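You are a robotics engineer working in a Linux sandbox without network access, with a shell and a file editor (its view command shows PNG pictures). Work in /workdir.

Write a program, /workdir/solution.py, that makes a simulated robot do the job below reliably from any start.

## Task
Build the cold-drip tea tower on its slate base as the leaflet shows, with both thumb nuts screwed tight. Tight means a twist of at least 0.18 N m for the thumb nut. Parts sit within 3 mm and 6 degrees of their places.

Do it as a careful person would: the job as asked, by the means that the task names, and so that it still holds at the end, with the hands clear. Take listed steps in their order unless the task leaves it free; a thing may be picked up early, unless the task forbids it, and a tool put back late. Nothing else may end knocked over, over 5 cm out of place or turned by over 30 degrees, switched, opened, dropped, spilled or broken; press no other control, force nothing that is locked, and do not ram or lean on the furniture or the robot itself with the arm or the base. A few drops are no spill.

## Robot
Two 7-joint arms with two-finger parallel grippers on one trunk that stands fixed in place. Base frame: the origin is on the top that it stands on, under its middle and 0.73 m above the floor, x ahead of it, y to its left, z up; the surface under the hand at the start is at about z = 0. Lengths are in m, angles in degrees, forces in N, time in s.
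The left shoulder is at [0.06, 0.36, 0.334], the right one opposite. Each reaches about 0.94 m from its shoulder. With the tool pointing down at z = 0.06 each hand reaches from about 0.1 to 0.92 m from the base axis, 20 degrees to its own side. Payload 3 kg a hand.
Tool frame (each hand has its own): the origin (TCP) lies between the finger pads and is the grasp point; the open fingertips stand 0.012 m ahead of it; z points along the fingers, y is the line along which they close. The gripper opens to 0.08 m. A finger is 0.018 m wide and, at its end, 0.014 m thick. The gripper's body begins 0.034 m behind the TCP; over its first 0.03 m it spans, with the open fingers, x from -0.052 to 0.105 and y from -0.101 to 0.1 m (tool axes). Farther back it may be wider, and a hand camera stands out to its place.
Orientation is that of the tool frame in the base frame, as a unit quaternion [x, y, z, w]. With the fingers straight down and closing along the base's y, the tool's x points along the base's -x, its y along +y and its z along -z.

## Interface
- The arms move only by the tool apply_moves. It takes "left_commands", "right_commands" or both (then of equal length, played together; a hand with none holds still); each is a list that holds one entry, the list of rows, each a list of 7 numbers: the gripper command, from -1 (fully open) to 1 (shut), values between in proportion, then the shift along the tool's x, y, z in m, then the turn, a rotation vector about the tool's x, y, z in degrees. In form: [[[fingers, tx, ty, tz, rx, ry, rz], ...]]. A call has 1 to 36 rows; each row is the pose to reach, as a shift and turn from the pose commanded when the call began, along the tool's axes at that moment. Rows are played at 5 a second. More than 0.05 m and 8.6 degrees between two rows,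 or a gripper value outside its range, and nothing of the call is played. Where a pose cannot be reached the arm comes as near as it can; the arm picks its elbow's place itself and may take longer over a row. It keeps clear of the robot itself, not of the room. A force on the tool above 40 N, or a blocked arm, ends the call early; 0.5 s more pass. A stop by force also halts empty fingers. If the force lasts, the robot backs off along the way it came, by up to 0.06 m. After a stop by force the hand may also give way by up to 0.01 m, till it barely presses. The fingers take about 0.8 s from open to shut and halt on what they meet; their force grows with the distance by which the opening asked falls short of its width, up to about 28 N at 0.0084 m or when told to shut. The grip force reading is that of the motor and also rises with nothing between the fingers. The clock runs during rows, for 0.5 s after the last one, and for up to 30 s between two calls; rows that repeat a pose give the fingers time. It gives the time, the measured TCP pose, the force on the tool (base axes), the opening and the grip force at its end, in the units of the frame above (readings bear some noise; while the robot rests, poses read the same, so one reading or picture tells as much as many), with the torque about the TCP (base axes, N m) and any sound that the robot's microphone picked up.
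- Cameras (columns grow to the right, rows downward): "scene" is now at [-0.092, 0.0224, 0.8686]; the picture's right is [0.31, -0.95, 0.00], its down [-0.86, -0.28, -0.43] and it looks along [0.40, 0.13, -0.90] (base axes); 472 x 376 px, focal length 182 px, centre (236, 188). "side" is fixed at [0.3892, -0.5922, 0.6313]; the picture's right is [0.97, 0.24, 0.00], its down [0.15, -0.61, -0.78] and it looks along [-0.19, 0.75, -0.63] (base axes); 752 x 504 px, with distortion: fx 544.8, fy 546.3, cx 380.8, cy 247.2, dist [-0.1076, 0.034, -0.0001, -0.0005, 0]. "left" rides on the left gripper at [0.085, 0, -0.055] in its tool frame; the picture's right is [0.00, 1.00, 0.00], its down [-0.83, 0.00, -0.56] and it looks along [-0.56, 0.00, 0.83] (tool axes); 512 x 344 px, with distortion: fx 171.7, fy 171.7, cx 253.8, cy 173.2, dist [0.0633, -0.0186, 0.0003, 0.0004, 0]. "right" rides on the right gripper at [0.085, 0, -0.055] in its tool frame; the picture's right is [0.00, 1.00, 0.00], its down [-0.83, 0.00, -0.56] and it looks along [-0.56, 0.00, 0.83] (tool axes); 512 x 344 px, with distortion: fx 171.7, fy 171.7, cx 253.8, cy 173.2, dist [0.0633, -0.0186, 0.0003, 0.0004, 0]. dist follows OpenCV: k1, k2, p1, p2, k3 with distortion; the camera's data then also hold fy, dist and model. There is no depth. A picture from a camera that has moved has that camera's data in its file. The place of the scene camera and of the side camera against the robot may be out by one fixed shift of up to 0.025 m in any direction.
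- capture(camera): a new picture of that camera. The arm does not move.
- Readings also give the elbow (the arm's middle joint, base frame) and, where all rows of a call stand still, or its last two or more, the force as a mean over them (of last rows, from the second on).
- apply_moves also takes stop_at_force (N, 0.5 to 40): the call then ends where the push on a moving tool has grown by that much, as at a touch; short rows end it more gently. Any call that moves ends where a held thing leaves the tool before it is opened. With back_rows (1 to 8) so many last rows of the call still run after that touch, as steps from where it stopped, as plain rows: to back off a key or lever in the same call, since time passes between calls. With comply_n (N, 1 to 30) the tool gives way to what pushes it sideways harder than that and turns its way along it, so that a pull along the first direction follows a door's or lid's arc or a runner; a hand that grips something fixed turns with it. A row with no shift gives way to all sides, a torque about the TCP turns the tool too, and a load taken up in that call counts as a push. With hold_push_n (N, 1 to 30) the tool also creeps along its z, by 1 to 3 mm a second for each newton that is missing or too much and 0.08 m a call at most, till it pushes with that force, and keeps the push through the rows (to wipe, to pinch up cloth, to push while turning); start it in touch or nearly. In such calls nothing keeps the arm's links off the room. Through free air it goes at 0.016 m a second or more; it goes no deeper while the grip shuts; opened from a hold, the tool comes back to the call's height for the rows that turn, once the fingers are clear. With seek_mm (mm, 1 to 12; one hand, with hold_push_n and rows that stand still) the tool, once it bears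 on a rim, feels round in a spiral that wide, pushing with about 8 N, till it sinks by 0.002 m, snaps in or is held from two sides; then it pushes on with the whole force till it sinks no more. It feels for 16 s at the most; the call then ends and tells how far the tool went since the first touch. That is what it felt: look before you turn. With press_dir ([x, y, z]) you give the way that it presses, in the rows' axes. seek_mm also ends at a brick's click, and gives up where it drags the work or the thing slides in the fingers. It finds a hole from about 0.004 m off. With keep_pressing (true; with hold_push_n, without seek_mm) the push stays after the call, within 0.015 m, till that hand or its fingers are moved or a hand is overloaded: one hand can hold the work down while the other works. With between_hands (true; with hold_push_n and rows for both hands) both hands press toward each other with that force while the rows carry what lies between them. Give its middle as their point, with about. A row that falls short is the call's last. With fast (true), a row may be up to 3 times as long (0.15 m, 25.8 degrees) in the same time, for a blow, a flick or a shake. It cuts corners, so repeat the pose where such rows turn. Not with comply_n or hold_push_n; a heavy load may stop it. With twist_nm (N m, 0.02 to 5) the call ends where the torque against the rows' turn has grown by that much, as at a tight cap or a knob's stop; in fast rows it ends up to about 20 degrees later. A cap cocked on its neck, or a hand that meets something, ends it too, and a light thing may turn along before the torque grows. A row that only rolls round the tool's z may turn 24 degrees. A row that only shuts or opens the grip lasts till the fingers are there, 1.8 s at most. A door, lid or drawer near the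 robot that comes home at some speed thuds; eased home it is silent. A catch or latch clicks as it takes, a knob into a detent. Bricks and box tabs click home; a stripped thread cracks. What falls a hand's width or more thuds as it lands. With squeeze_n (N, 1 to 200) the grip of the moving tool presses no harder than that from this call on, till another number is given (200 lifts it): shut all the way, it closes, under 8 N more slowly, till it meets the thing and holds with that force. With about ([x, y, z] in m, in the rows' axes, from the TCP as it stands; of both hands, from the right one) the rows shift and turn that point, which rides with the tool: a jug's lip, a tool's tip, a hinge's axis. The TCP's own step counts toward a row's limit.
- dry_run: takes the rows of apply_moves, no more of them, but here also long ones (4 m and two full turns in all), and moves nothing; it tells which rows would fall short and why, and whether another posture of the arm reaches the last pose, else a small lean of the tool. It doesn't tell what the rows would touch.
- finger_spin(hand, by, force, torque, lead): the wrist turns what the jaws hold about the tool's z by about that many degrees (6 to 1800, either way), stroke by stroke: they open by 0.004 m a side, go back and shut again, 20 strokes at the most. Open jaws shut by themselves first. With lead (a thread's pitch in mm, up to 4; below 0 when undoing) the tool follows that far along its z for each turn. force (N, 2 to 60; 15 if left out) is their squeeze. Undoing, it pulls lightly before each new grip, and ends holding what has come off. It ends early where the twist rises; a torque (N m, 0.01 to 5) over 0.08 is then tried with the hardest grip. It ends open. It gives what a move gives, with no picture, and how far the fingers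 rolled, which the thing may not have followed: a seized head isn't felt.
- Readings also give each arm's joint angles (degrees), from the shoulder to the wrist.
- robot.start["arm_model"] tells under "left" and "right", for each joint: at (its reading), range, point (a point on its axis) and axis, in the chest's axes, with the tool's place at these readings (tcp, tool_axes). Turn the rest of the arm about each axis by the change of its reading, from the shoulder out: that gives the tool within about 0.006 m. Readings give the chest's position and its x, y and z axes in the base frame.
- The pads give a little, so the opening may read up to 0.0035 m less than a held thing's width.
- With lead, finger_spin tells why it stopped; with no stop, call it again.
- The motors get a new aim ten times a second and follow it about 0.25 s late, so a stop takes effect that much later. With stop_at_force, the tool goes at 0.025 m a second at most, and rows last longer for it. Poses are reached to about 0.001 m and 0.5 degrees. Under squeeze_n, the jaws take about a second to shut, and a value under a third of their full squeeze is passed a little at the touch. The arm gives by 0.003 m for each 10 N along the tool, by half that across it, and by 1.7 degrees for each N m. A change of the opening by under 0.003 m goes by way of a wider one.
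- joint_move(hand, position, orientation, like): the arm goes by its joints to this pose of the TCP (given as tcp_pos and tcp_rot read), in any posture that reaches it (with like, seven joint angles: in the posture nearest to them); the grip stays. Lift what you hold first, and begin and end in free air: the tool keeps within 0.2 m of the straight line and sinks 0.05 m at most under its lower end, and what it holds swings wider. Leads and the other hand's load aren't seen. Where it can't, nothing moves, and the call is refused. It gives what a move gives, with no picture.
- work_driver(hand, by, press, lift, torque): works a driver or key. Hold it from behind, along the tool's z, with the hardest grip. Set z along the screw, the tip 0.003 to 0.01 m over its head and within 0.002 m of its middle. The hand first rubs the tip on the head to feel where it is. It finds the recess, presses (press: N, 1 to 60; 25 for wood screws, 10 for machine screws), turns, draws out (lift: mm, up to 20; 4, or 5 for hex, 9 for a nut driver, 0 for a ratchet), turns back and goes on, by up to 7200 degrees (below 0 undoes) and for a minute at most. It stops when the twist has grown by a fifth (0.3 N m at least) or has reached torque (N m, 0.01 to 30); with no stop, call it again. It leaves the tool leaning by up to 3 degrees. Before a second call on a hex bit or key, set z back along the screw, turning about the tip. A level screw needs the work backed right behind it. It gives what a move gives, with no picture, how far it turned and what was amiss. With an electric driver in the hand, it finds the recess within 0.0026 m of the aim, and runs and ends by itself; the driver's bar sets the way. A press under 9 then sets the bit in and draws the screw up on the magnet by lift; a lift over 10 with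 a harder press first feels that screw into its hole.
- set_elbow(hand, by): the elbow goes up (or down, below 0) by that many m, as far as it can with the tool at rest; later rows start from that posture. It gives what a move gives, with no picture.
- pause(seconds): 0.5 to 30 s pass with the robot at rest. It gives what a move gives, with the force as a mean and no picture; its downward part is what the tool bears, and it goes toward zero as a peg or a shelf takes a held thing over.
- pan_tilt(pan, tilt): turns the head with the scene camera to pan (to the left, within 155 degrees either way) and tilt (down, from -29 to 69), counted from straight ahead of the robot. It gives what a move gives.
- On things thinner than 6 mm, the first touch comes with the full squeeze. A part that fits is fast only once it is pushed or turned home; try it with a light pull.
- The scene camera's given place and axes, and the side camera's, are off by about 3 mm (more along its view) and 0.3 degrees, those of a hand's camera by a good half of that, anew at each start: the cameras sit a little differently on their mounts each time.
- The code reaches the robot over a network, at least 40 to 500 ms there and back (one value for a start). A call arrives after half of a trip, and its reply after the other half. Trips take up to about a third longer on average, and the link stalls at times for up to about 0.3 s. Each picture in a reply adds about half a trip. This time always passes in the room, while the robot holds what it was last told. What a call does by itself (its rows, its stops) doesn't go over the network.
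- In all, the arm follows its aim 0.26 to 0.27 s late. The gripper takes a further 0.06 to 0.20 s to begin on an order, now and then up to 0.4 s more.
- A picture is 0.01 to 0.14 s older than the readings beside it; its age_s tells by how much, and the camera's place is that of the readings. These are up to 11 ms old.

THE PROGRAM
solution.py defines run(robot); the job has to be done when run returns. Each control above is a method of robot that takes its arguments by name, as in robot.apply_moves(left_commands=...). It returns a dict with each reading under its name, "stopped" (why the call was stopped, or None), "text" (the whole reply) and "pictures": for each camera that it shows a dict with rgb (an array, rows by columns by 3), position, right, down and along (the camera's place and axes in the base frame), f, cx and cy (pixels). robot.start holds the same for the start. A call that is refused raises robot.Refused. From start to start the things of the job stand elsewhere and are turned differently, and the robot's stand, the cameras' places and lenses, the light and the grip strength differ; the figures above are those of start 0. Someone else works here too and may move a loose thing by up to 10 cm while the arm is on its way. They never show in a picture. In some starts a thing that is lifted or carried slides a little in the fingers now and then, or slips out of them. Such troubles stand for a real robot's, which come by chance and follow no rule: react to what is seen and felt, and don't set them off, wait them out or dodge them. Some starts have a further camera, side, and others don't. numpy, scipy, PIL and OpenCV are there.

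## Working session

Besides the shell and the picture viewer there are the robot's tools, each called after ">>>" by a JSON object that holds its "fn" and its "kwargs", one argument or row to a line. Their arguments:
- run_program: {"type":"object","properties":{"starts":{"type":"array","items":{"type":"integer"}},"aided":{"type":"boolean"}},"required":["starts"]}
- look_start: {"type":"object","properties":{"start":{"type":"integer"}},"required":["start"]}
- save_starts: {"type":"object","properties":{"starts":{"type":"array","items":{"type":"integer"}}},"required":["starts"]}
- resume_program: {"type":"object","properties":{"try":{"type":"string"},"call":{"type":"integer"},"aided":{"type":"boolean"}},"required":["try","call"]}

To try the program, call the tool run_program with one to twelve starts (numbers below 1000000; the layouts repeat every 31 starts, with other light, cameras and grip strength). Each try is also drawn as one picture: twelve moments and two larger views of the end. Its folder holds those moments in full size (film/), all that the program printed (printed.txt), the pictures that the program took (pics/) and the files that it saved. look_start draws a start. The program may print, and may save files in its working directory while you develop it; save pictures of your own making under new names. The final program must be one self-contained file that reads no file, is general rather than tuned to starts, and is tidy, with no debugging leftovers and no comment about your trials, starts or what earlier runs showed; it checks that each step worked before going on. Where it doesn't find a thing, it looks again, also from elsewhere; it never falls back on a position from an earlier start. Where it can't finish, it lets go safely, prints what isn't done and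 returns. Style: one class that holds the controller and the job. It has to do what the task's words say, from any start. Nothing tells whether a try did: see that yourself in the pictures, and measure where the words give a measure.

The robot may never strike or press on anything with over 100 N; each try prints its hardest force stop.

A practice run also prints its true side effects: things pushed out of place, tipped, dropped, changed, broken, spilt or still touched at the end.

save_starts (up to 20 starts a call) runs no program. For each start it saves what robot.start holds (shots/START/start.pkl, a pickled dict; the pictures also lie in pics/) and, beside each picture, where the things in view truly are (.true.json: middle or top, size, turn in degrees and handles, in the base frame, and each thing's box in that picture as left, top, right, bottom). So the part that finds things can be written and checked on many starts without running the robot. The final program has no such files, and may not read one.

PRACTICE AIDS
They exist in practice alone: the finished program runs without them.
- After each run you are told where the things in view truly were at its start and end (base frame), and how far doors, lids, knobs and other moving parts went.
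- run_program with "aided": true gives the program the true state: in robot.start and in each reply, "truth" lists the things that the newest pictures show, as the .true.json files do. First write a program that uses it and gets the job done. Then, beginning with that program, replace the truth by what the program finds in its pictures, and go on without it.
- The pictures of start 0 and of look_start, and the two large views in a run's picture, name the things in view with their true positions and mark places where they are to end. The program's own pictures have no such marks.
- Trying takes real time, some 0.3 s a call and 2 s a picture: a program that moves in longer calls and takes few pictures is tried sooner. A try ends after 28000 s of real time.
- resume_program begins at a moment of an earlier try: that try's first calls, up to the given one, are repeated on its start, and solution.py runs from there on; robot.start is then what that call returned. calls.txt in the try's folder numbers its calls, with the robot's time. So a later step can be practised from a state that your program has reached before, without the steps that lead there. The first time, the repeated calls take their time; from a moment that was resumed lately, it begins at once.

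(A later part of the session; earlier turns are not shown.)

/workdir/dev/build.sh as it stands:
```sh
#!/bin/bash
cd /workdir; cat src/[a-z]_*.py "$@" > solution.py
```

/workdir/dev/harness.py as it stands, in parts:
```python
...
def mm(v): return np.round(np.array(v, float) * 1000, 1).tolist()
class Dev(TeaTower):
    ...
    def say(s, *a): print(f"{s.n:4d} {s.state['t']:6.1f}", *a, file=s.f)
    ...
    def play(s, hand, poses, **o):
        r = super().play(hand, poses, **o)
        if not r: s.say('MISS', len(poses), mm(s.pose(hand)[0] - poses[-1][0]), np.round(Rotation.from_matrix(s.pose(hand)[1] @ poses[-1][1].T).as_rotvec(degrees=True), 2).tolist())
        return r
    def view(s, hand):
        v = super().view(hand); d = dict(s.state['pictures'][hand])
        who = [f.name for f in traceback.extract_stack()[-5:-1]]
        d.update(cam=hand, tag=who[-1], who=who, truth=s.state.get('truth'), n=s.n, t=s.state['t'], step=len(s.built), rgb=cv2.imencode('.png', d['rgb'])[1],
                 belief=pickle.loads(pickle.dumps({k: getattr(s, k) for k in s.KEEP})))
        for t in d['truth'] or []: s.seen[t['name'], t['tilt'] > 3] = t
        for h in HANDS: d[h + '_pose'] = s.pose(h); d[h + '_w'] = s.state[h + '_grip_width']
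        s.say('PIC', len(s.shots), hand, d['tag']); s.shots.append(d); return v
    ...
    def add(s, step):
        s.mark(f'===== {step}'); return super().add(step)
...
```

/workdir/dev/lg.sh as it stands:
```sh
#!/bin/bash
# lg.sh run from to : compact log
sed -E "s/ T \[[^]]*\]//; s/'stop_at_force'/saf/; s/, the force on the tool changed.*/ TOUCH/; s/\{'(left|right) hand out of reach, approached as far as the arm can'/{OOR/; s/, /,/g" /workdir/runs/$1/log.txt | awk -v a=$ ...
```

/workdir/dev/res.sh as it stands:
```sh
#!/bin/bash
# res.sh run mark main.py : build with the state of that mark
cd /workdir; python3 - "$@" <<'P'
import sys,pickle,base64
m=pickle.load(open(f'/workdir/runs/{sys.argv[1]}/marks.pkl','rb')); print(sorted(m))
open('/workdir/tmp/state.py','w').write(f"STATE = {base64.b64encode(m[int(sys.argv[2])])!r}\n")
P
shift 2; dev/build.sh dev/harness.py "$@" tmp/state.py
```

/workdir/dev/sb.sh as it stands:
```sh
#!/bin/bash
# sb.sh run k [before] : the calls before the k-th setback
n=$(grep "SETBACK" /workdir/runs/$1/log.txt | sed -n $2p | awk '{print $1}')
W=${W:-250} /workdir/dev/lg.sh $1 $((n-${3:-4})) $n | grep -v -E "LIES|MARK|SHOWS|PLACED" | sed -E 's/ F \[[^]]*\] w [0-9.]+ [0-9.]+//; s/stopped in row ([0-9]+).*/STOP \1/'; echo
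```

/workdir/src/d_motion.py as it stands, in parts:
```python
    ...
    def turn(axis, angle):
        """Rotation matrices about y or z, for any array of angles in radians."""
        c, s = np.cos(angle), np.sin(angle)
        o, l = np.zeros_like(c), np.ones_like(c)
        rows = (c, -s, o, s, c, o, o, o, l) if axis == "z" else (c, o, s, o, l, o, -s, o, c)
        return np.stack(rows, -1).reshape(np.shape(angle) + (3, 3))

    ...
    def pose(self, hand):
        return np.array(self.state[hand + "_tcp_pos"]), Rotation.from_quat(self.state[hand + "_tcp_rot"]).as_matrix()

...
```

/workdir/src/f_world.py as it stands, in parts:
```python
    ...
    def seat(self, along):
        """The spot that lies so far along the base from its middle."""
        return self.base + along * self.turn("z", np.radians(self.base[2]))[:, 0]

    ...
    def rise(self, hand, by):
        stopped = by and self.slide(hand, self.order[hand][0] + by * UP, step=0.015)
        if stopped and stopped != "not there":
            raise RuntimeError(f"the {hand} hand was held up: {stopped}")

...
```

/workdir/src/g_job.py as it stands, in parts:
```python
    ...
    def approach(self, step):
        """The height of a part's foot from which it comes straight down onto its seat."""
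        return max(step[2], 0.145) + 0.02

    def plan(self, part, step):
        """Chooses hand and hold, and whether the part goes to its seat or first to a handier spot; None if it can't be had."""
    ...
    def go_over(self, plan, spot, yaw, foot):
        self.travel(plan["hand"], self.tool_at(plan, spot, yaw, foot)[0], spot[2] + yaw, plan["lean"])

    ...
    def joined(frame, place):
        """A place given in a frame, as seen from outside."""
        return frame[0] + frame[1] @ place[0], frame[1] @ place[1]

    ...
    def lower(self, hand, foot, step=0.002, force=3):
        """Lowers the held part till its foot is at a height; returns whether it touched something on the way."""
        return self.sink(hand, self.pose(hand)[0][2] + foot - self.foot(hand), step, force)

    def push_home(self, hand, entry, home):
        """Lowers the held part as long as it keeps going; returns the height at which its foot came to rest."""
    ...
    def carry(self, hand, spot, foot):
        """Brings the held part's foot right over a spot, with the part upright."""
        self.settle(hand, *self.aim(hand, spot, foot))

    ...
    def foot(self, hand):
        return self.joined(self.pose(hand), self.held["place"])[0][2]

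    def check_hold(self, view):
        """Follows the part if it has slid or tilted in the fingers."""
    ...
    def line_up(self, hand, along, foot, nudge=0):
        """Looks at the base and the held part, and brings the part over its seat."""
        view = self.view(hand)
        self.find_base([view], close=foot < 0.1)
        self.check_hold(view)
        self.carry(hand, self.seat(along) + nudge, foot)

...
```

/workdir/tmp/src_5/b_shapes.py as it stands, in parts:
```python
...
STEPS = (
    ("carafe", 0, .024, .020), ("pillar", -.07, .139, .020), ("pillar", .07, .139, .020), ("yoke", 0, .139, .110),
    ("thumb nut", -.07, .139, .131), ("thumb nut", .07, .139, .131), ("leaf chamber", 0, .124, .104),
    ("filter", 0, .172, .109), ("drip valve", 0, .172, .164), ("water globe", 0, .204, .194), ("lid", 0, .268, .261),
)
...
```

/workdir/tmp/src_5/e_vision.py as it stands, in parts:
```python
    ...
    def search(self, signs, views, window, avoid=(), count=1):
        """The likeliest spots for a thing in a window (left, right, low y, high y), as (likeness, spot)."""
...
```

```bash
cd /workdir && grep -E "PLAN|SETBACK|EXAMINED|TRUTH" runs/040_start100/log.txt | sed -E 's/, /,/g; s/np\.(int|float)64//g' | cut -c1-150 | sed -n 2,36p; for k in 1 2 3 5 6 7 8; do dev/sb.sh 040_start100 $k 0 | grep -v SETB | grep . | cut -c1-120; done
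```

```text
  53  166.5 PLAN left lean 0 yaws 300.0 230.0 relay None at [168.6,-64.3] 0
  75  205.1 PLAN left lean 15 yaws 30.0 180.0 relay None at [324.5,-372.9] 0
  87  231.0 SETBACK the pillar slipped out of the fingers
 114  305.6 TRUTH [('pillar',[0.444,-0.157,0.013],90)]
 124  326.4 EXAMINED pillar 90 [ 0.4445 -0.1576 69.962 ] err [0.5,-0.6] z [-0.003,0.03] tilt 90
 124  326.4 PLAN right lean 0 yaws 155.0 None relay [array([  0.44, -0.4 ,315.  ]),90,(0),(180.0)] at [444.5,-157.6] 90
 149  389.7 EXAMINED pillar 90 [  0.4287  -0.4156 164.0467] err [0.7,-0.6] z [-0.003,0.03] tilt 90
 149  389.7 PLAN right lean -15 yaws 0.0 None relay [array([ 0.44,-0.4 , 0.  ]),0,(70),(90.0)] at [428.7,-415.6] 90
 159  413.4 SETBACK the pillar slipped out of the fingers
 190  507.4 TRUTH [('pillar',[0.483,-0.442,0.014],90)]
 190  507.4 PLAN right lean 0 yaws 90.0 0.0 relay None at [109.9,168.1] 0
 201  529.3 SETBACK the pillar slipped out of the fingers
 234  634.6 TRUTH [('pillar',[0.483,-0.442,0.014],90)]
 244  656.6 SETBACK the pillar is not where it seemed to be
 274  749.8 TRUTH [('pillar',[0.483,-0.442,0.014],90)]
 280  764.6 EXAMINED pillar 0 [ 0.1121  0.1659 -0.1083] err [0.1,-0.1] z [0.0,0.09] tilt 0
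 280  764.6 PLAN right lean 0 yaws 80.0 0.0 relay None at [112.1,165.9] 0
 292  785.3 SETBACK the pillar slipped out of the fingers
 325  889.4 TRUTH [('pillar',[0.483,-0.442,0.014],90)]
 335  912.1 EXAMINED pillar 90 [  0.4836  -0.4423 142.9895] err [0.6,-0.3] z [-0.001,0.029] tilt 90
 335  912.1 PLAN right lean -15 yaws 180.0 None relay [array([ 0.48,-0.4 , 0.  ]),0,(70),(110.0)] at [483.6,-442.3] 90
 360  973.1 EXAMINED pillar 0 [ 0.4799 -0.3967  0.0162] err [-0.1,-0.7] z [0.0,0.09] tilt 180
 360  973.1 PLAN right lean 0 yaws 350.0 0.0 relay None at [479.9,-396.7] 0
 371  991.7 SETBACK the pillar slipped out of the fingers
 402 1086.3 TRUTH [('pillar',[0.48,-0.395,0.045],180)]
 412 1108.3 EXAMINED pillar 0 [ 0.4799 -0.3949  0.0489] err [-0.1,0.1] z [0.0,0.09] tilt 180
 412 1108.3 PLAN right lean 0 yaws 0.0 0.0 relay None at [479.9,-394.9] 0
 423 1127.7 SETBACK the pillar slipped out of the fingers
 454 1221.8 TRUTH [('pillar',[0.479,-0.396,0.045],180)]
 464 1243.8 EXAMINED pillar 0 [ 0.4791 -0.3963  0.0123] err [0.1,-0.3] z [0.0,0.09] tilt 180
 464 1243.8 PLAN right lean 0 yaws 0.0 0.0 relay None at [479.1,-396.3] 0
 509 1358.8 EXAMINED pillar 90 [  0.0569   0.1897 156.6545] err [0.9,-0.3] z [-0.003,0.03] tilt 90
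 509 1358.8 PLAN right lean -15 yaws 0.0 None relay [array([0.1 ,0.16,0.  ]),0,(70),(0.0)] at [56.9,189.7] 90
 526 1420.0 SETBACK the pillar slipped out of the fingers
 559 1522.5 TRUTH [('pillar',[0.325,-0.089,0.065],180)]
  87  231.0     l 26r  p [332.2,-126.8,253.5] [-73.0,14.8] q [48,15,15,109,-7,71,-7] STOP 22
 159  413.4     r 26r  p [456.4,-414.5,184.2] [129.2,24.8] q [-35,-15,27,164,-42,15,-97] STOP 15
 201  529.3     r 7r  p [112.7,165.5,168.8] [89.8,-0.1] q [79,11,6,132,-2,38,-4] STOP 7
 292  785.3     r 27r  p [143.8,148.6,258.2] [80.7,-0.1] q [76,0,5,131,0,50,0] STOP 9
 371  991.7     r 7r  p [480.2,-395.9,176.4] [-10.0,0.1] q [-3,-6,-2,152,0,34,5] STOP 7
 423 1127.7     r 7r  p [479.7,-397.5,188.0] [0.0,0.2] q [-6,-7,1,151,0,36,-5] STOP 7
 526 1420.0     r 36r  p [96.3,171.6,250.7] [156.7,-15.1] q [75,2,8,131,20,45,-88] STOP 8
```

```bash
cd /workdir && cat > tmp/slips.py <<'E'
import glob,re,numpy as np,collections,sys
L=collections.Counter();S=collections.Counter();D=collections.Counter()
for f in sorted(glob.glob('runs/0[2-9][0-9]_*/log.txt')):
    t=open(f).read()
    if '=====' not in t or 'DROP' in t or '036_start75' in f: continue
    kind=None; seq=[]; force=0
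    for l in t.splitlines():
        m=re.search(r"===== \('([a-z ]*)'",l)
        if m: kind=m[1].split()[-1]; scr=False
        if 'MARK screw' in l: scr=True
        if "{'squeeze_n': 200}" in l and kind and not scr: seq.append([kind,'']); force=re.search(r' w [0-9.]+ ([0-9.]+)',l)[1]
        m=re.search(r'SLID ([0-9.]+)',l)
        if m and float(m[1])>.0028 and seq: seq[-1][1]+='s%.0f'%(1000*float(m[1]))
        m=re.search(r'HOLD (pillar|yoke).* change \[[^,]*, [^,]*, (-[0-9.]+)\]',l)
        if m and float(m[2])<-2.8 and seq: seq[-1][1]+='s%.0f'%-float(m[2])
        if 'slipped' in l and seq: seq[-1][1]+='X'
    if any('X' in s or 's' in s for _,s in seq):
        print(f[5:-8],force,' '.join(k[:2]+s for k,s in seq))
        for k,s in seq: L[k]+=1; S[k]+='X' in s; D[k]+='s' in s
for k in L: print(k,L[k],S[k],D[k])
E
python3 tmp/slips.py
```

```text
021_start0 28.1 ca pi pi yoX yo nu nuX nu
021_start1 22.8 ca pi pi yo yoX yos5 nu nu chX ch fi va gl li
021_start2 30.0 ca ca pi pi yo nuX nu nu nu nuX nu
021_start3 23.5 ca ca pi pi yo yo yoX yo nuX nu nu
021_start9 38.1 ca pis3 pi yo nu nu ch fi va gl li
030_start41 24.9 ca caX ca pi pi yos3 nu nu ch ch fi vaX vaX va gl li
030_start52 34.0 ca pi pi yoX yo nu nu ch fi va va gl li
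030_start53 26.0 ca ca pi pi piX pi piX pi piX pi yo nu nu nu ch ch fi vaX va va va va va
030_start57 40.1 ca pi pi pi yo nus3 nu ch fi va gl li
030_start58 27.1 ca ca pi piX
030_start59 28.8 ca caX ca cas6 pi pi
030_start61 32.7 cas6 pi pi yos6s6
036_start68 26.0 ca pi pi yos4 nu nu ch fi va gl liX li
036_start72 29.9 caX ca ca pi pi yoX yo nu nu ch chX ch ch ch fi va gl liX li
036_start86 45.0 ca pi pis3 yos7s6 nu nu nu ch fi va gl li
036_start89 43.9 ca ca cas7 pi pi pi piX pi pi pi yo nu nu nu nu nu nu nu nu
040_start100 23.8 ca piX pi piX piX piX pi piX piX pi piX pi pi yos5 nu nu ch ch fi va gl li
040_start106 32.0 ca pi pi yo nu nuX nu nu nu nu ch fi va gls4 li
040_start115 34.0 ca ca pi pi yo nu nu nuX nu ch fi vaX va vaX va gl li
040_start117 29.0 ca pi pis4 yo yo nu nuX nu nuX nu nu ch fi va gl li
040_start120 39.0 ca ca pi pi pi yo yo nu nu ch fi va gl liX li
040_start121 36.2 ca ca pi pi yos9 nu nu chX ch fi va gl li
040_start123 36.1 ca pi pi yo yo nu nuX nu nu ch ch fi va gls5 li
040_start99 32.6 ca pi pi yos5 nu nu ch fi va gl li
carafe 40 3 3
pillar 71 12 3
yoke 33 5 8
nut 68 9 1
chamber 27 3 0
filter 17 0 0
valve 28 5 0
globe 16 0 2
lid 19 3 0
```

```bash
cd /workdir && cat dev/m_two.py; cat > dev/m_rub.py <<'E'
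class Main(Dev):
    def rub(s, hand, radius, turns, rows, yaw=0.0, **o):
        point, rot = s.order[hand]; foot = s.joined((point, rot), s.held['place'])[0]
        t = np.sqrt(np.arange(1, rows + 1) / rows); a = 2 * np.pi * turns * t
        poses = []
        for ti, ai in zip(t, a):
            sp = s.turn('z', np.radians(yaw * np.sin(2.6 * ai)))
            poses.append((foot + sp @ (point - foot) + radius * ti * np.array([np.cos(ai), np.sin(ai), 0]), sp @ rot))
        r = s.play(hand, poses, press_dir=(-rot[2]).tolist(), **o); s.order[hand] = s.pose(hand); return r
    def insert(s, plan, step):
        kind, along, entry, rest = step; hand = plan['hand']; rng = np.random.default_rng(1)
        s.go_over(plan, s.seat(along), plan['put_yaw'], s.approach(step)); s.line_up(hand, along, s.approach(step))
        for k in range(8):
            s.carry(hand, s.seat(along), entry + .008); n = np.r_[rng.normal(0, .001, 2), 0] * (k > 0)
            s.line_up(hand, along, entry + .007, n)
            s.lower(hand, entry - .006, force=2); f0 = s.foot(hand)
            r = '-'
            if f0 > entry - .004:
                try: r = s.rub(hand, .003, 3, 36, .6 * (kind == 'yoke'), hold_push_n=2, **({'stop_at_force': 5} if k % 2 else {}))
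                except s.robot.Refused as e: r = 'refused ' + str(e)
            f1 = s.foot(hand); f2 = s.push_home(hand, rest + .01, rest); s.check_hold(s.view(hand))
            s.say('RUB', mm(n), mm([f0 - rest, f1 - rest, f2 - rest]), r and r[:150])
            s.rise(hand, entry + .008 - s.foot(hand))
        raise RuntimeError('end')
    def main(s):
        s.add(STEPS[len(s.built)]); s.add(STEPS[len(s.built)])
E
dev/res.sh 040_start114 188 dev/m_rub.py
```

```text
class Main(Dev):
    def main(s):
        n = len(s.built)
        for _ in range(4):
            if len(s.built) == n: s.add(STEPS[n])
[0, 53, 81, 112, 143, 188, 336, 371, 412, 452, 482, 522, 547, 578, 601, 623]
```

>>> {"fn": "resume_program", "kwargs": {
  "try": "040_start114",
  "call": 188,
  "aided": true
}}

```text
start 114: the program ran to its end; ended at 548 s after 92 calls; force stops 0; side effects: dt nut1 is still touched; picture: runs/041_start114/film.png
truly, at the start (base frame, m): slate base middle [0.237, -0.038, 0.07], turned -4.0 degrees; carafe middle [0.346, 0.32, 0.04], turned 3.0 degrees; pillar middle [0.331, 0.189, 0.045], turned 34.0 degrees; pillar middle [0.498, -0.355, 0.045], turned 30.0 degrees; yoke middle [0.461, 0.171, 0.007], turned -99.0 degrees; leaf chamber middle [0.185, 0.106, 0.034], turned 78.0 degrees; filter middle [0.417, -0.292, 0.039], turned 90.0 degrees; drip valve middle [0.174, -0.276, 0.02], turned -161.0 degrees; water globe middle [0.168, -0.182, 0.037], turned -102.0 degrees; globe lid middle [0.47, -0.022, 0.014], turned 171.0 degrees; thumb nut middle [0.264, 0.325, 0.011], turned -161.0 degrees; thumb nut middle [0.421, -0.162, 0.011], turned -151.0 degrees; leaflet middle [0.633, 0.0, 0.133], turned -89.0 degrees
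truly, at the end (base frame, m): slate base middle [0.219, -0.037, 0.07], turned -1.0 degrees; carafe middle [0.219, -0.037, 0.06], turned 72.0 degrees; pillar middle [0.15, -0.036, 0.065], turned 64.0 degrees; pillar middle [0.289, -0.038, 0.065], turned 35.0 degrees; yoke middle [0.219, -0.037, 0.117], turned 179.0 degrees; leaf chamber middle [0.185, 0.106, 0.034], turned 78.0 degrees; filter middle [0.417, -0.292, 0.039], turned 90.0 degrees; drip valve middle [0.174, -0.276, 0.02], turned -161.0 degrees; water globe middle [0.168, -0.182, 0.037], turned -102.0 degrees; globe lid middle [0.47, -0.022, 0.014], turned 171.0 degrees; thumb nut middle [0.264, 0.325, 0.011], turned -161.0 degrees; thumb nut middle [0.151, -0.037, 0.157], turned 41.0 degrees
EXC RuntimeError('end')
built 4 cpu 4
```

```bash
cd /workdir && ls src dev && wc -l src/* && cat dev/build.sh
```

```text
dev:
aided1.py
build.sh
close.py
data.py
ed.py
f.sh
fake.py
geo.py
harness.py
lg.sh
lib0.py
m_api.py
m_closeups.py
m_drop.py
m_drop2.py
m_drop3.py
m_drop4.py
m_fine.py
m_guard.py
m_guard2.py
m_guard3.py
m_ins.py
m_nut.py
m_right.py
m_right2.py
m_room.py
m_rub.py
m_two.py
motion.py
moves.py
pr.sh
res.sh
res2.sh
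sb.sh
sheet.py
ss.py
survey1.py
truth.py
tune.py
vis.py

src:
a_head.py
b_shapes.py
c_init.py
d_motion.py
e_vision.py
f_world.py
g_job.py
h_main.py
z_run.py.txt
   44 src/a_head.py
   96 src/b_shapes.py
   19 src/c_init.py
  265 src/d_motion.py
  237 src/e_vision.py
  364 src/f_world.py
  385 src/g_job.py
  194 src/h_main.py
    4 src/z_run.py.txt
 1608 total
#!/bin/bash
cd /workdir; cat src/[a-z]_*.py "$@" > solution.py
```

```bash
cd /workdir && cat src/g_job.py
```

```text
    # ------------------------------------------------------------------ planning

    @staticmethod
    def fingertip(lean):
        """How far the fingers reach below the grip."""
        return 0.012 * np.cos(np.radians(lean)) + 0.009 * np.sin(np.radians(abs(lean)))

    def holds(self, kind, lean):
        """The ways to hold an upright part: where the grip is (in the axes of the tool's yaw), its yaws and its width."""
        height, width = PARTS[kind][2] + self.fingertip(lean), PARTS[kind][3]
        if kind != "yoke":
            return [(np.array([0, 0, height]), ALL_ROUND, width)]
        return [(np.array([0, aside, height]), np.array([skew, skew + 180.0]), width)
                for skew in (0, 20, -20, 40, -40) for aside in (-0.0325, 0.0325)]

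    def turnings(self, kind, tilt, goal):
        """The ways to take a part and to set it down at a tilt, each as (hold, lean) before and after."""
        if not tilt:
            # A leaning hand takes the part nearer to its fingertips, which leaves it more room.
            shy = {lean: np.sin(np.radians(lean)) * np.array([0.006, 0, 0.003 * np.sign(lean)]) for lean in LEANS}
            return [(((grip + shy[lean], *rest), lean),) * 2 for lean in LEANS for grip, *rest in self.holds(kind, lean)]
        middle, ways = self.waist(kind, tilt) * UP, []
        along = (RESTS[kind][tilt][1] / 1000 - PARTS[kind][1] / 2) * UP
        # A fallen lid is taken by its rim.
        width = 2 * PARTS[kind][0] if kind == "lid" else PARTS[kind][3]
        for sign, lean in ((sign, lean) for sign in (1, -1) for lean in LEANS if tilt > 120 or abs(sign * tilt - lean) < 105):
            grip = middle + self.turn("y", np.radians(sign * tilt)) @ along
            grip[2] = max(grip[2], self.fingertip(lean) + 0.002)
            # Both ends of a pillar are alike.
            facing = np.array([0.0, 180] if kind == "pillar" else [90.0 - 90 * sign])
            ideal = lean + sign * (goal - tilt)
            # The table limits the hand's lean, but a part that is set down a little askew settles by itself.
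            later = np.clip(ideal, *((-25, 45) if kind == "thumb nut" else (-35, 55 if goal or PARTS[kind][1] < 0.05 else 70)))
            if abs(later - ideal) > (20 if kind == "thumb nut" else 11.5):
                continue
            after = self.waist(kind, goal) * UP + self.turn("y", np.radians(later - lean)) @ (grip - middle)
            # A part that is only moved may be taken askew, a slim one more so.
            for skew in (0, 25, -25, 45, -45)[:5 if width < 0.03 else 3] if goal == tilt < 180 and kind != "lid" else (0,):
                hold = self.turn("z", np.radians(-skew)) @ grip, facing + skew if tilt % 180 else ALL_ROUND, width
                ways.append(((hold, lean), ((after, facing if goal % 180 else ALL_ROUND, width), later)))
        if 70 < goal == tilt < 100 and kind in ("drip valve", "leaf chamber"):
            # These two are short enough to be taken by their ends.
            hold = middle + 0.016 * UP, np.array([90.0, 270]), PARTS[kind][1]
            ways += [((hold, lean),) * 2 for lean in LEANS]
        return ways

    def merits(self, hand, hold, lean, spot, feet, solids):
        """For each of a hold's yaws, how well the hand has the part at a spot over a span of heights; below 0 if it can't."""
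        yaws = spot[2] + hold[1]
        grips = np.array([*spot[:2], 0]) + self.turn("z", np.radians(yaws)) @ hold[0]
        points = np.vstack([grips + foot * UP for foot in np.linspace(*feet, 4)])
        joints, room = self.posture(hand, points, np.tile(yaws, 4), np.full(len(points), float(lean)))
        gap = self.clearance(hand, joints, solids, self.gape(hold)).reshape(4, -1).min(0)
        # The robot finds no way to a pose that has its wrist behind the mast.
        room = np.minimum(room, 115 - np.degrees(joints[:, 0])).reshape(4, -1).min(0)
        comfort = np.minimum(gap, 0.04) + 0.0005 * np.minimum(room, 25) - 2e-5 * np.abs(self.twist(hand, grips, yaws))
        return np.minimum(np.minimum(gap / 0.015, (room - 2) / 8), 1 + comfort)

    def stance(self, hand, hold, lean, spot, feet, solids):
        """The merit of the hold's best yaw, and that yaw; one amid other good ones is preferred."""
        merits = self.merits(hand, hold, lean, spot, feet, solids)
        best = np.argmax(merits + 0.03 * sum(np.roll(np.clip(merits, -1, 1), by) for by in (-2, -1, 1, 2)))
        return merits[best], hold[1][best]

    @staticmethod
    def gape(hold):
        return min(hold[2] + 0.02, 0.08)

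    def around_seat(self, hand, part, step):
        """The surroundings of a step's seat, without what is stacked under it."""
        seat = self.seat(step[1])[:2]
        return [solid for solid in self.surroundings(hand, part)
                if self.distance(np.array([*seat, solid[7]]), [solid]) > 0.04 * (solid[7] < step[3] + 0.001)]

    def approach(self, step):
        """The height of a part's foot from which it comes straight down onto its seat."""
        return max(step[2], 0.145) + 0.02

    def plan(self, part, step):
        """Chooses hand and hold, and whether the part goes to its seat or first to a handier spot; None if it can't be had."""
        if part["tilt"]:
            return self.plan_relay(part, HANDS)[1]
        kind, seat, feet = part["kind"], self.seat(step[1]), (step[3], self.approach(step))
        merit, plan, placing = 0.1, None, {hand: -9 for hand in HANDS}
        for lean in (lean for lean in LEANS if abs(lean) <= (25 if kind == "thumb nut" else 35)):
            for hand in HANDS:
                here, there = self.surroundings(hand, part), self.around_seat(hand, part, step)
                for rank, hold in enumerate(self.holds(kind, lean)):
                    pick, pick_yaw = self.stance(hand, hold, lean, part["spot"], (0, LIFT), here)
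                    put, put_yaw = self.stance(hand, hold, lean, seat, feet, there)
                    placing[hand] = max(placing[hand], put - 0.01 * abs(lean))
                    worth = min(pick, put) + 0.1 * (pick + put) - 0.006 * abs(lean) - 0.02 * (rank // 2)
                    if worth > merit:
                        merit, plan = worth, dict(hand=hand, lean=lean, hold=hold, pick_yaw=pick_yaw, put_yaw=put_yaw, relay=None)
            if merit > 0.95:
                return plan
        placer = max(HANDS, key=placing.get)
        if placing[placer] < -0.25:
            raise RuntimeError(f"the seat of the {kind} is out of reach")
        ease, other = self.plan_relay(part, [placer])
        return other if plan is None or 1.2 * min(ease, placing[placer]) - 0.5 > merit else plan

    def takings(self, part, goal, *gone):
        """The ways to take a part towards a tilt with some things gone, best first: (merit, plan, hold and lean after)."""
        kind, ways = part["kind"], []
        for hand in HANDS:
            here = self.surroundings(hand, part, *gone)
            for (hold, lean), after in self.turnings(kind, part["tilt"], goal):
                merit, yaw = self.stance(hand, hold, lean, part["spot"], (0, LIFT), here)
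                ways.append((merit, dict(hand=hand, lean=lean, hold=hold, pick_yaw=yaw), after))
        return sorted(ways, key=lambda way: 0.002 * abs(way[1]["lean"]) + 5 * abs(way[1]["hold"][0][1]) - way[0])

    @staticmethod
    def goals(kind, tilt):
        """The tilts at which a part may be set down, best first: nearer to upright by one turn of the hand, or as it is."""
        return (0,) if not tilt else (max(rest for rest in RESTS[kind] if rest < tilt) if tilt > 120 else 0, tilt)

    def plan_relay(self, part, takers, away=None):
        """How well, and how, a part can be moved to a spot on the table from which one of the takers can go on."""
        merit, plan = 0.1, None
        for goal in self.goals(part["kind"], part["tilt"]):
            for pick, way, after in self.takings(part, goal)[:4]:
                if pick > merit + 0.05:
                    ease, relay = self.relay(part, way["hand"], *after, goal, takers, away)
                    if min(pick, ease) > merit:
                        merit, plan = min(pick, ease), dict(way, relay=relay)
            if merit > 0.3:
                break
        return merit, plan

    def make_room(self, part):
        """A neighbour that keeps the hands from a part, and the plan that takes it away."""
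        others = sorted((other for other in self.loose if other is not part),
                        key=lambda other: -np.linalg.norm((other["spot"] - part["spot"])[:2]))
        enough = min(self.takings(part, part["tilt"], *others)[0][0], 0.3)
        blockers = others if enough > 0.15 else []
        for other in list(blockers):
            rest = [blocker for blocker in blockers if blocker is not other]
            if self.takings(part, part["tilt"], *rest)[0][0] >= enough:
                blockers = rest
        for other in reversed(blockers):
            plan = self.plan_relay(other, HANDS, part["spot"])[1]
            if plan:
                return other, plan
        self.barred.clear()
        raise RuntimeError(f"the {part['kind']} is out of reach")

    def relay(self, part, hand, hold, lean, tilt, takers, away):
        """How well, and where, a hold can set a part down on a free spot that a taker can reach and that is far from away."""
        kind = part["kind"]
        here = {each: self.surroundings(each, part) for each in HANDS}
        spots = np.stack(np.meshgrid(np.arange(.1, .6, .02), np.arange(-.4, .58, .02), 0.0), -1).reshape(-1, 3)
        space = self.distance(spots + 0.01 * UP, here[hand]) - (0.087 if kind == "yoke" else PARTS[kind][:1 + bool(tilt)].max())
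        scores = np.minimum(space, 0.14 if tilt else 0.08) - (space < 0.015)
        scores -= 0.03 * np.linalg.norm(spots[:, :2] - part["spot"][:2], axis=1)
        strain = {each: np.maximum(np.abs(np.linalg.norm((spots - SHOULDER[each])[:, :2], axis=1) - 0.53) - 0.16, 0) for each in HANDS}
        scores -= 0.5 * strain[hand] + np.min([strain[taker] for taker in takers], axis=0)
        if away is not None:
            scores -= np.linalg.norm((spots - away)[:, :2], axis=1) < 0.24
        yaws = range(0, 360 if tilt % 180 else 180 if kind == "yoke" else 1, 45)
        onward = [take for take, _ in self.turnings(kind, tilt, self.goals(kind, tilt)[0]) if tilt or not take[1]][:4 if tilt else 2]
        best = (0, None)
        for _ in range(16):
            x, y, _ = spots[np.argmax(scores)]
            scores[np.hypot(spots[:, 0] - x, spots[:, 1] - y) < 0.05] = -9
            for spot in (np.array([x, y, yaw]) for yaw in yaws):
                ease, yaw = self.stance(hand, hold, lean, spot, (0, LIFT), here[hand])
                if ease > best[0]:
                    ease = min(ease, max(self.stance(taker, *take, spot, (0, LIFT), here[taker])[0]
                                         for taker in takers for take in onward))
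                if ease > best[0]:
                    best = (ease, dict(hand=hand, hold=hold, lean=lean, tilt=tilt, spot=spot, yaw=yaw))
            if best[0] > (0.6 if part["tilt"] else 1) or scores.max() < -0.5:
                break
        return best

    def tool_at(self, plan, spot, yaw, foot):
        """The tool's pose when the planned hold has the part at a spot."""
        yaw = spot[2] + yaw
        point = np.array([*spot[:2], foot]) + self.turn("z", np.radians(yaw)) @ plan["hold"][0]
        return point, self.attitude(yaw, plan["lean"])

    def go_over(self, plan, spot, yaw, foot):
        self.travel(plan["hand"], self.tool_at(plan, spot, yaw, foot)[0], spot[2] + yaw, plan["lean"])

    # ------------------------------------------------------------------ picking up

    def pick(self, part, plan):
        """Takes the part and lifts it; returns False if it has been moved and needs a new plan."""
        kind, hand, yaw = part["kind"], plan["hand"], plan["pick_yaw"]
        planned = part["spot"].copy()
        self.use(hand)
        self.opening[hand] = self.gape(plan["hold"])
        self.go_over(plan, planned, yaw, LIFT)
        for height in (LIFT,) if part["tilt"] else (LIFT, 0.03):
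            if not self.find(part, [self.view(hand)]):
                self.decoys.append((kind, part["spot"]))
                self.lose(part, "is not where it was")
            if np.linalg.norm((part["spot"] - planned) * (1, 1, 0.001)) > 0.01:
                part["unsure"] = bool(part["tilt"])
                self.rise(hand, LIFT - height)
                return False
            self.settle(hand, *self.tool_at(plan, part["spot"], yaw, 0.03))
        point, rot = self.tool_at(plan, part["spot"], yaw, 0)
        if self.sink(hand, point[2], 0.003):
            if self.pose(hand)[0][2] > point[2] + 0.005:
                self.barred.append((hand, point, rot))
                self.lose(part, "was in the fingers' way")
            point[2] = self.pose(hand)[0][2] + 0.001
        self.settle(hand, point, rot)
        self.grip(hand, 0, squeeze_n=200)
        if abs(self.state[hand + "_grip_width"] - plan["hold"][2]) > (0.008 if part["tilt"] else 0.004):
            self.lose(part, "did not lie right between the fingers")
        self.note_hold(hand, part, plan)
        self.rise(hand, LIFT)
        return True

    def note_hold(self, hand, part, plan):
        """Notes where the part is between the fingers while it still stands on the table."""
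        kind, view = part["kind"], self.view(hand)
        point, rot = view["tool"]
        spot = part["spot"].copy()
        if kind != "yoke":
            spot[:2] -= rot[:2, 1] * ((spot[:2] - point[:2]) @ rot[:2, 1])
            spot[2] = self.yaw_and_lean(rot)[0]
        place = self.resting(kind, part["tilt"], part["spot"] if part["tilt"] else spot)
        if kind == "yoke":
            # The closing fingers may have turned it.
            seen, met = self.fit(SHAPES[kind], place, [view], FLAT)
            place = seen if met > 0.4 else place
        self.held = dict(hand=hand, part=part, plan=plan, place=self.within(view["tool"], place))
        self.held["seen"], self.held["met"] = self.in_fingers(view, self.held["place"])
        radius, height = PARTS[kind][:2]
        if kind == "yoke":
            balls = [((x, 0, 0.007), 0.017) for x in (-.07, -.04, .04, .07)] + [((0, y, 0.007), 0.017) for y in (-.022, .022)]
        else:
            balls = [((x * radius, y * radius, z), 0.3 * radius) for z in np.linspace(0.3 * radius, height - 0.3 * radius, 3)
                     for x, y in ((.7, 0), (-.7, 0), (0, .7), (0, -.7))]
        origin, axes = self.held["place"]
        self.load[hand] = [(*(origin + axes @ centre), size) for centre, size in balls]

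    @staticmethod
    def within(frame, place):
        """A place as seen from a frame."""
        return frame[1].T @ (place[0] - frame[0]), frame[1].T @ place[1]

    @staticmethod
    def joined(frame, place):
        """A place given in a frame, as seen from outside."""
        return frame[0] + frame[1] @ place[0], frame[1] @ place[1]

    def in_fingers(self, view, place):
        """The held part's place in the tool's frame, as the picture shows it, and the share of its outline that is met."""
        kind = self.held["part"]["kind"]
        slack = np.array([.002, .0003, .002, .003, .03, 0]) + (kind == "yoke") * np.array([0, .001, 0, .03, 0, .05])
        place, met = self.fit(SHAPES[kind], self.joined(view["tool"], place), [view], slack,
                              pivot=-place[1].T @ place[0])
        return self.within(view["tool"], place), met

    # ------------------------------------------------------------------ putting down

    def sink(self, hand, height, step, force=3):
        """Goes straight down to a height; returns whether it touched something on the way."""
        return self.slide(hand, [*self.order[hand][0][:2], height], step=step, stop_at_force=force) not in (None, "not there")

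    def lower(self, hand, foot, step=0.002, force=3):
        """Lowers the held part till its foot is at a height; returns whether it touched something on the way."""
        return self.sink(hand, self.pose(hand)[0][2] + foot - self.foot(hand), step, force)

    def push_home(self, hand, entry, home):
        """Lowers the held part as long as it keeps going; returns the height at which its foot came to rest."""
        if entry - home > 0.015:
            if self.lower(hand, entry - 0.008, force=2) and self.foot(hand) < entry + 0.002:
                return self.foot(hand)
            self.lower(hand, home + 0.006, 0.004, force=10)
        last = np.inf
        while self.lower(hand, home - 0.006, force=4):
            foot = self.foot(hand)
            if foot < home + 0.0015 or foot > last - 0.0007:
                return foot
            last = foot
        raise RuntimeError("the part met nothing at its seat")

    def slide_on(self, hand, entry, home):
        """Starts a pillar on its rod and lets it down in a grip so light that the rod can lead it; returns its foot's height."""
        if not self.lower(hand, entry - 0.008, force=2) or self.foot(hand) > entry + 0.002:
            self.lower(hand, entry - 0.01, force=4)
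        if self.foot(hand) < entry - 0.004:
            self.lower(hand, entry - 0.025, force=8)
        foot = self.foot(hand)
        if foot > entry - 0.015:
            return foot
        self.load[hand] = self.held = None
        self.grip(hand, 0, squeeze_n=2)
        self.sink(hand, self.pose(hand)[0][2] + home - foot - 0.001, 0.004, force=6)
        return home

    def carry(self, hand, spot, foot):
        """Brings the held part's foot right over a spot, with the part upright."""
        self.settle(hand, *self.aim(hand, spot, foot))

    def release(self, hand):
        self.load[hand] = self.held = None
        self.grip(hand, min(self.state[hand + "_grip_width"] + 0.014, 0.08))

    def aim(self, hand, spot, foot):
        """The tool's pose, at about its present yaw, that has the held part upright at a spot."""
        origin, axes = self.held["place"]
        yaw = self.spot_of((origin, self.order[hand][1] @ axes))[2]
        if self.held["part"]["kind"] == "yoke":
            yaw += (spot[2] - yaw + 90) % 180 - 90
        rot = self.turn("z", np.radians(yaw)) @ axes.T
        return np.array([*spot[:2], foot]) - rot @ origin, rot

    def foot(self, hand):
        return self.joined(self.pose(hand), self.held["place"])[0][2]

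    def check_hold(self, view):
        """Follows the part if it has slid or tilted in the fingers."""
        held, kind = self.held, self.held["part"]["kind"]
        before = held["seen"]
        fits = [(*self.in_fingers(view, (before[0] + slid * UP, before[1])), slid) for slid in (0, 0.004, 0.008)]
        seen, met, _ = max(fits, key=lambda fit: fit[1] - 8 * fit[2])
        self.note("hold", met, self.within(before, seen))
        if met < 0.7 * held["met"]:
            return
        if kind not in ("pillar", "yoke"):
            # Their pictures tell nothing sure along the line of sight, so only a slide along the fingers is taken.
            middle = np.mean([drum[4:] for drums in SHAPES[kind].values() for drum in drums]) / 1000
            old, new = (origin + middle * axes[:, 2] - CAMERA[0] for origin, axes in (before, seen))
            slid = new[2] * old[0] / new[0] - old[2]
            seen = before[0] + slid * (slid > 0.002) * UP, before[1]
            self.note("slid", slid)
        held.update(seen=seen, place=self.joined(held["place"], self.within(before, seen)))

    def set_down(self, relay):
        """Sets the held part down on the table."""
        hand, part = relay["hand"], self.held["part"]
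        self.go_over(relay, relay["spot"], relay["yaw"], LIFT)
        height = relay["hold"][0][2]
        if not self.sink(hand, height + 0.02, 0.005):
            self.sink(hand, height - 0.005, 0.002)
        if self.pose(hand)[0][2] > height + 0.015:
            raise RuntimeError(f"the {part['kind']} met something on its way down")
        self.release(hand)
        part.update(spot=relay["spot"], tilt=relay["tilt"], unsure=bool(part["tilt"]))
        self.rise(hand, LIFT)

    def insert(self, plan, step):
        """Lines the held part up with its seat and lowers it home, feeling round for the way in if need be."""
        kind, along, entry, rest = step
        hand = plan["hand"]
        self.go_over(plan, self.seat(along), plan["put_yaw"], self.approach(step))
        self.line_up(hand, along, self.approach(step))
        centre, deepest, tries = np.zeros(3), entry - 0.003, 0
        while tries < len(NUDGES):
            self.carry(hand, self.seat(along) + centre, entry + 0.008)
            nudge = centre + self.turn("z", np.radians(self.seat(along)[2] + plan["put_yaw"])) @ NUDGES[tries]
            self.line_up(hand, along, entry + 0.007, nudge)
            foot = (self.slide_on if kind == "pillar" else self.push_home)(hand, entry, rest)
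            self.note("lowered", foot - rest, nudge * (1000, 1000, 1))
            if foot < rest + 0.0025:
                return
            tries += 1
            if foot < deepest:
                # It went in part of the way, so the seat lies where the part now is.
                self.check_hold(self.view(hand))
                origin, axes = self.joined(self.pose(hand), self.held["place"])
                centre = np.array([*(origin + axes[:, 2] * (entry - foot) / 2 - self.seat(along))[:2], nudge[2]])
                deepest, tries = foot - 0.006, 1
            self.rise(hand, entry + 0.008 - self.foot(hand))
            if abs(self.yaw_and_lean(self.order[hand][1])[1] - plan["lean"]) > 10:
                break
        raise RuntimeError(f"the {kind} did not go in")

    def line_up(self, hand, along, foot, nudge=0):
        """Looks at the base and the held part, and brings the part over its seat."""
        view = self.view(hand)
        self.find_base([view], close=foot < 0.1)
        self.check_hold(view)
        self.carry(hand, self.seat(along) + nudge, foot)

    def note(self, *what):
        pass
```

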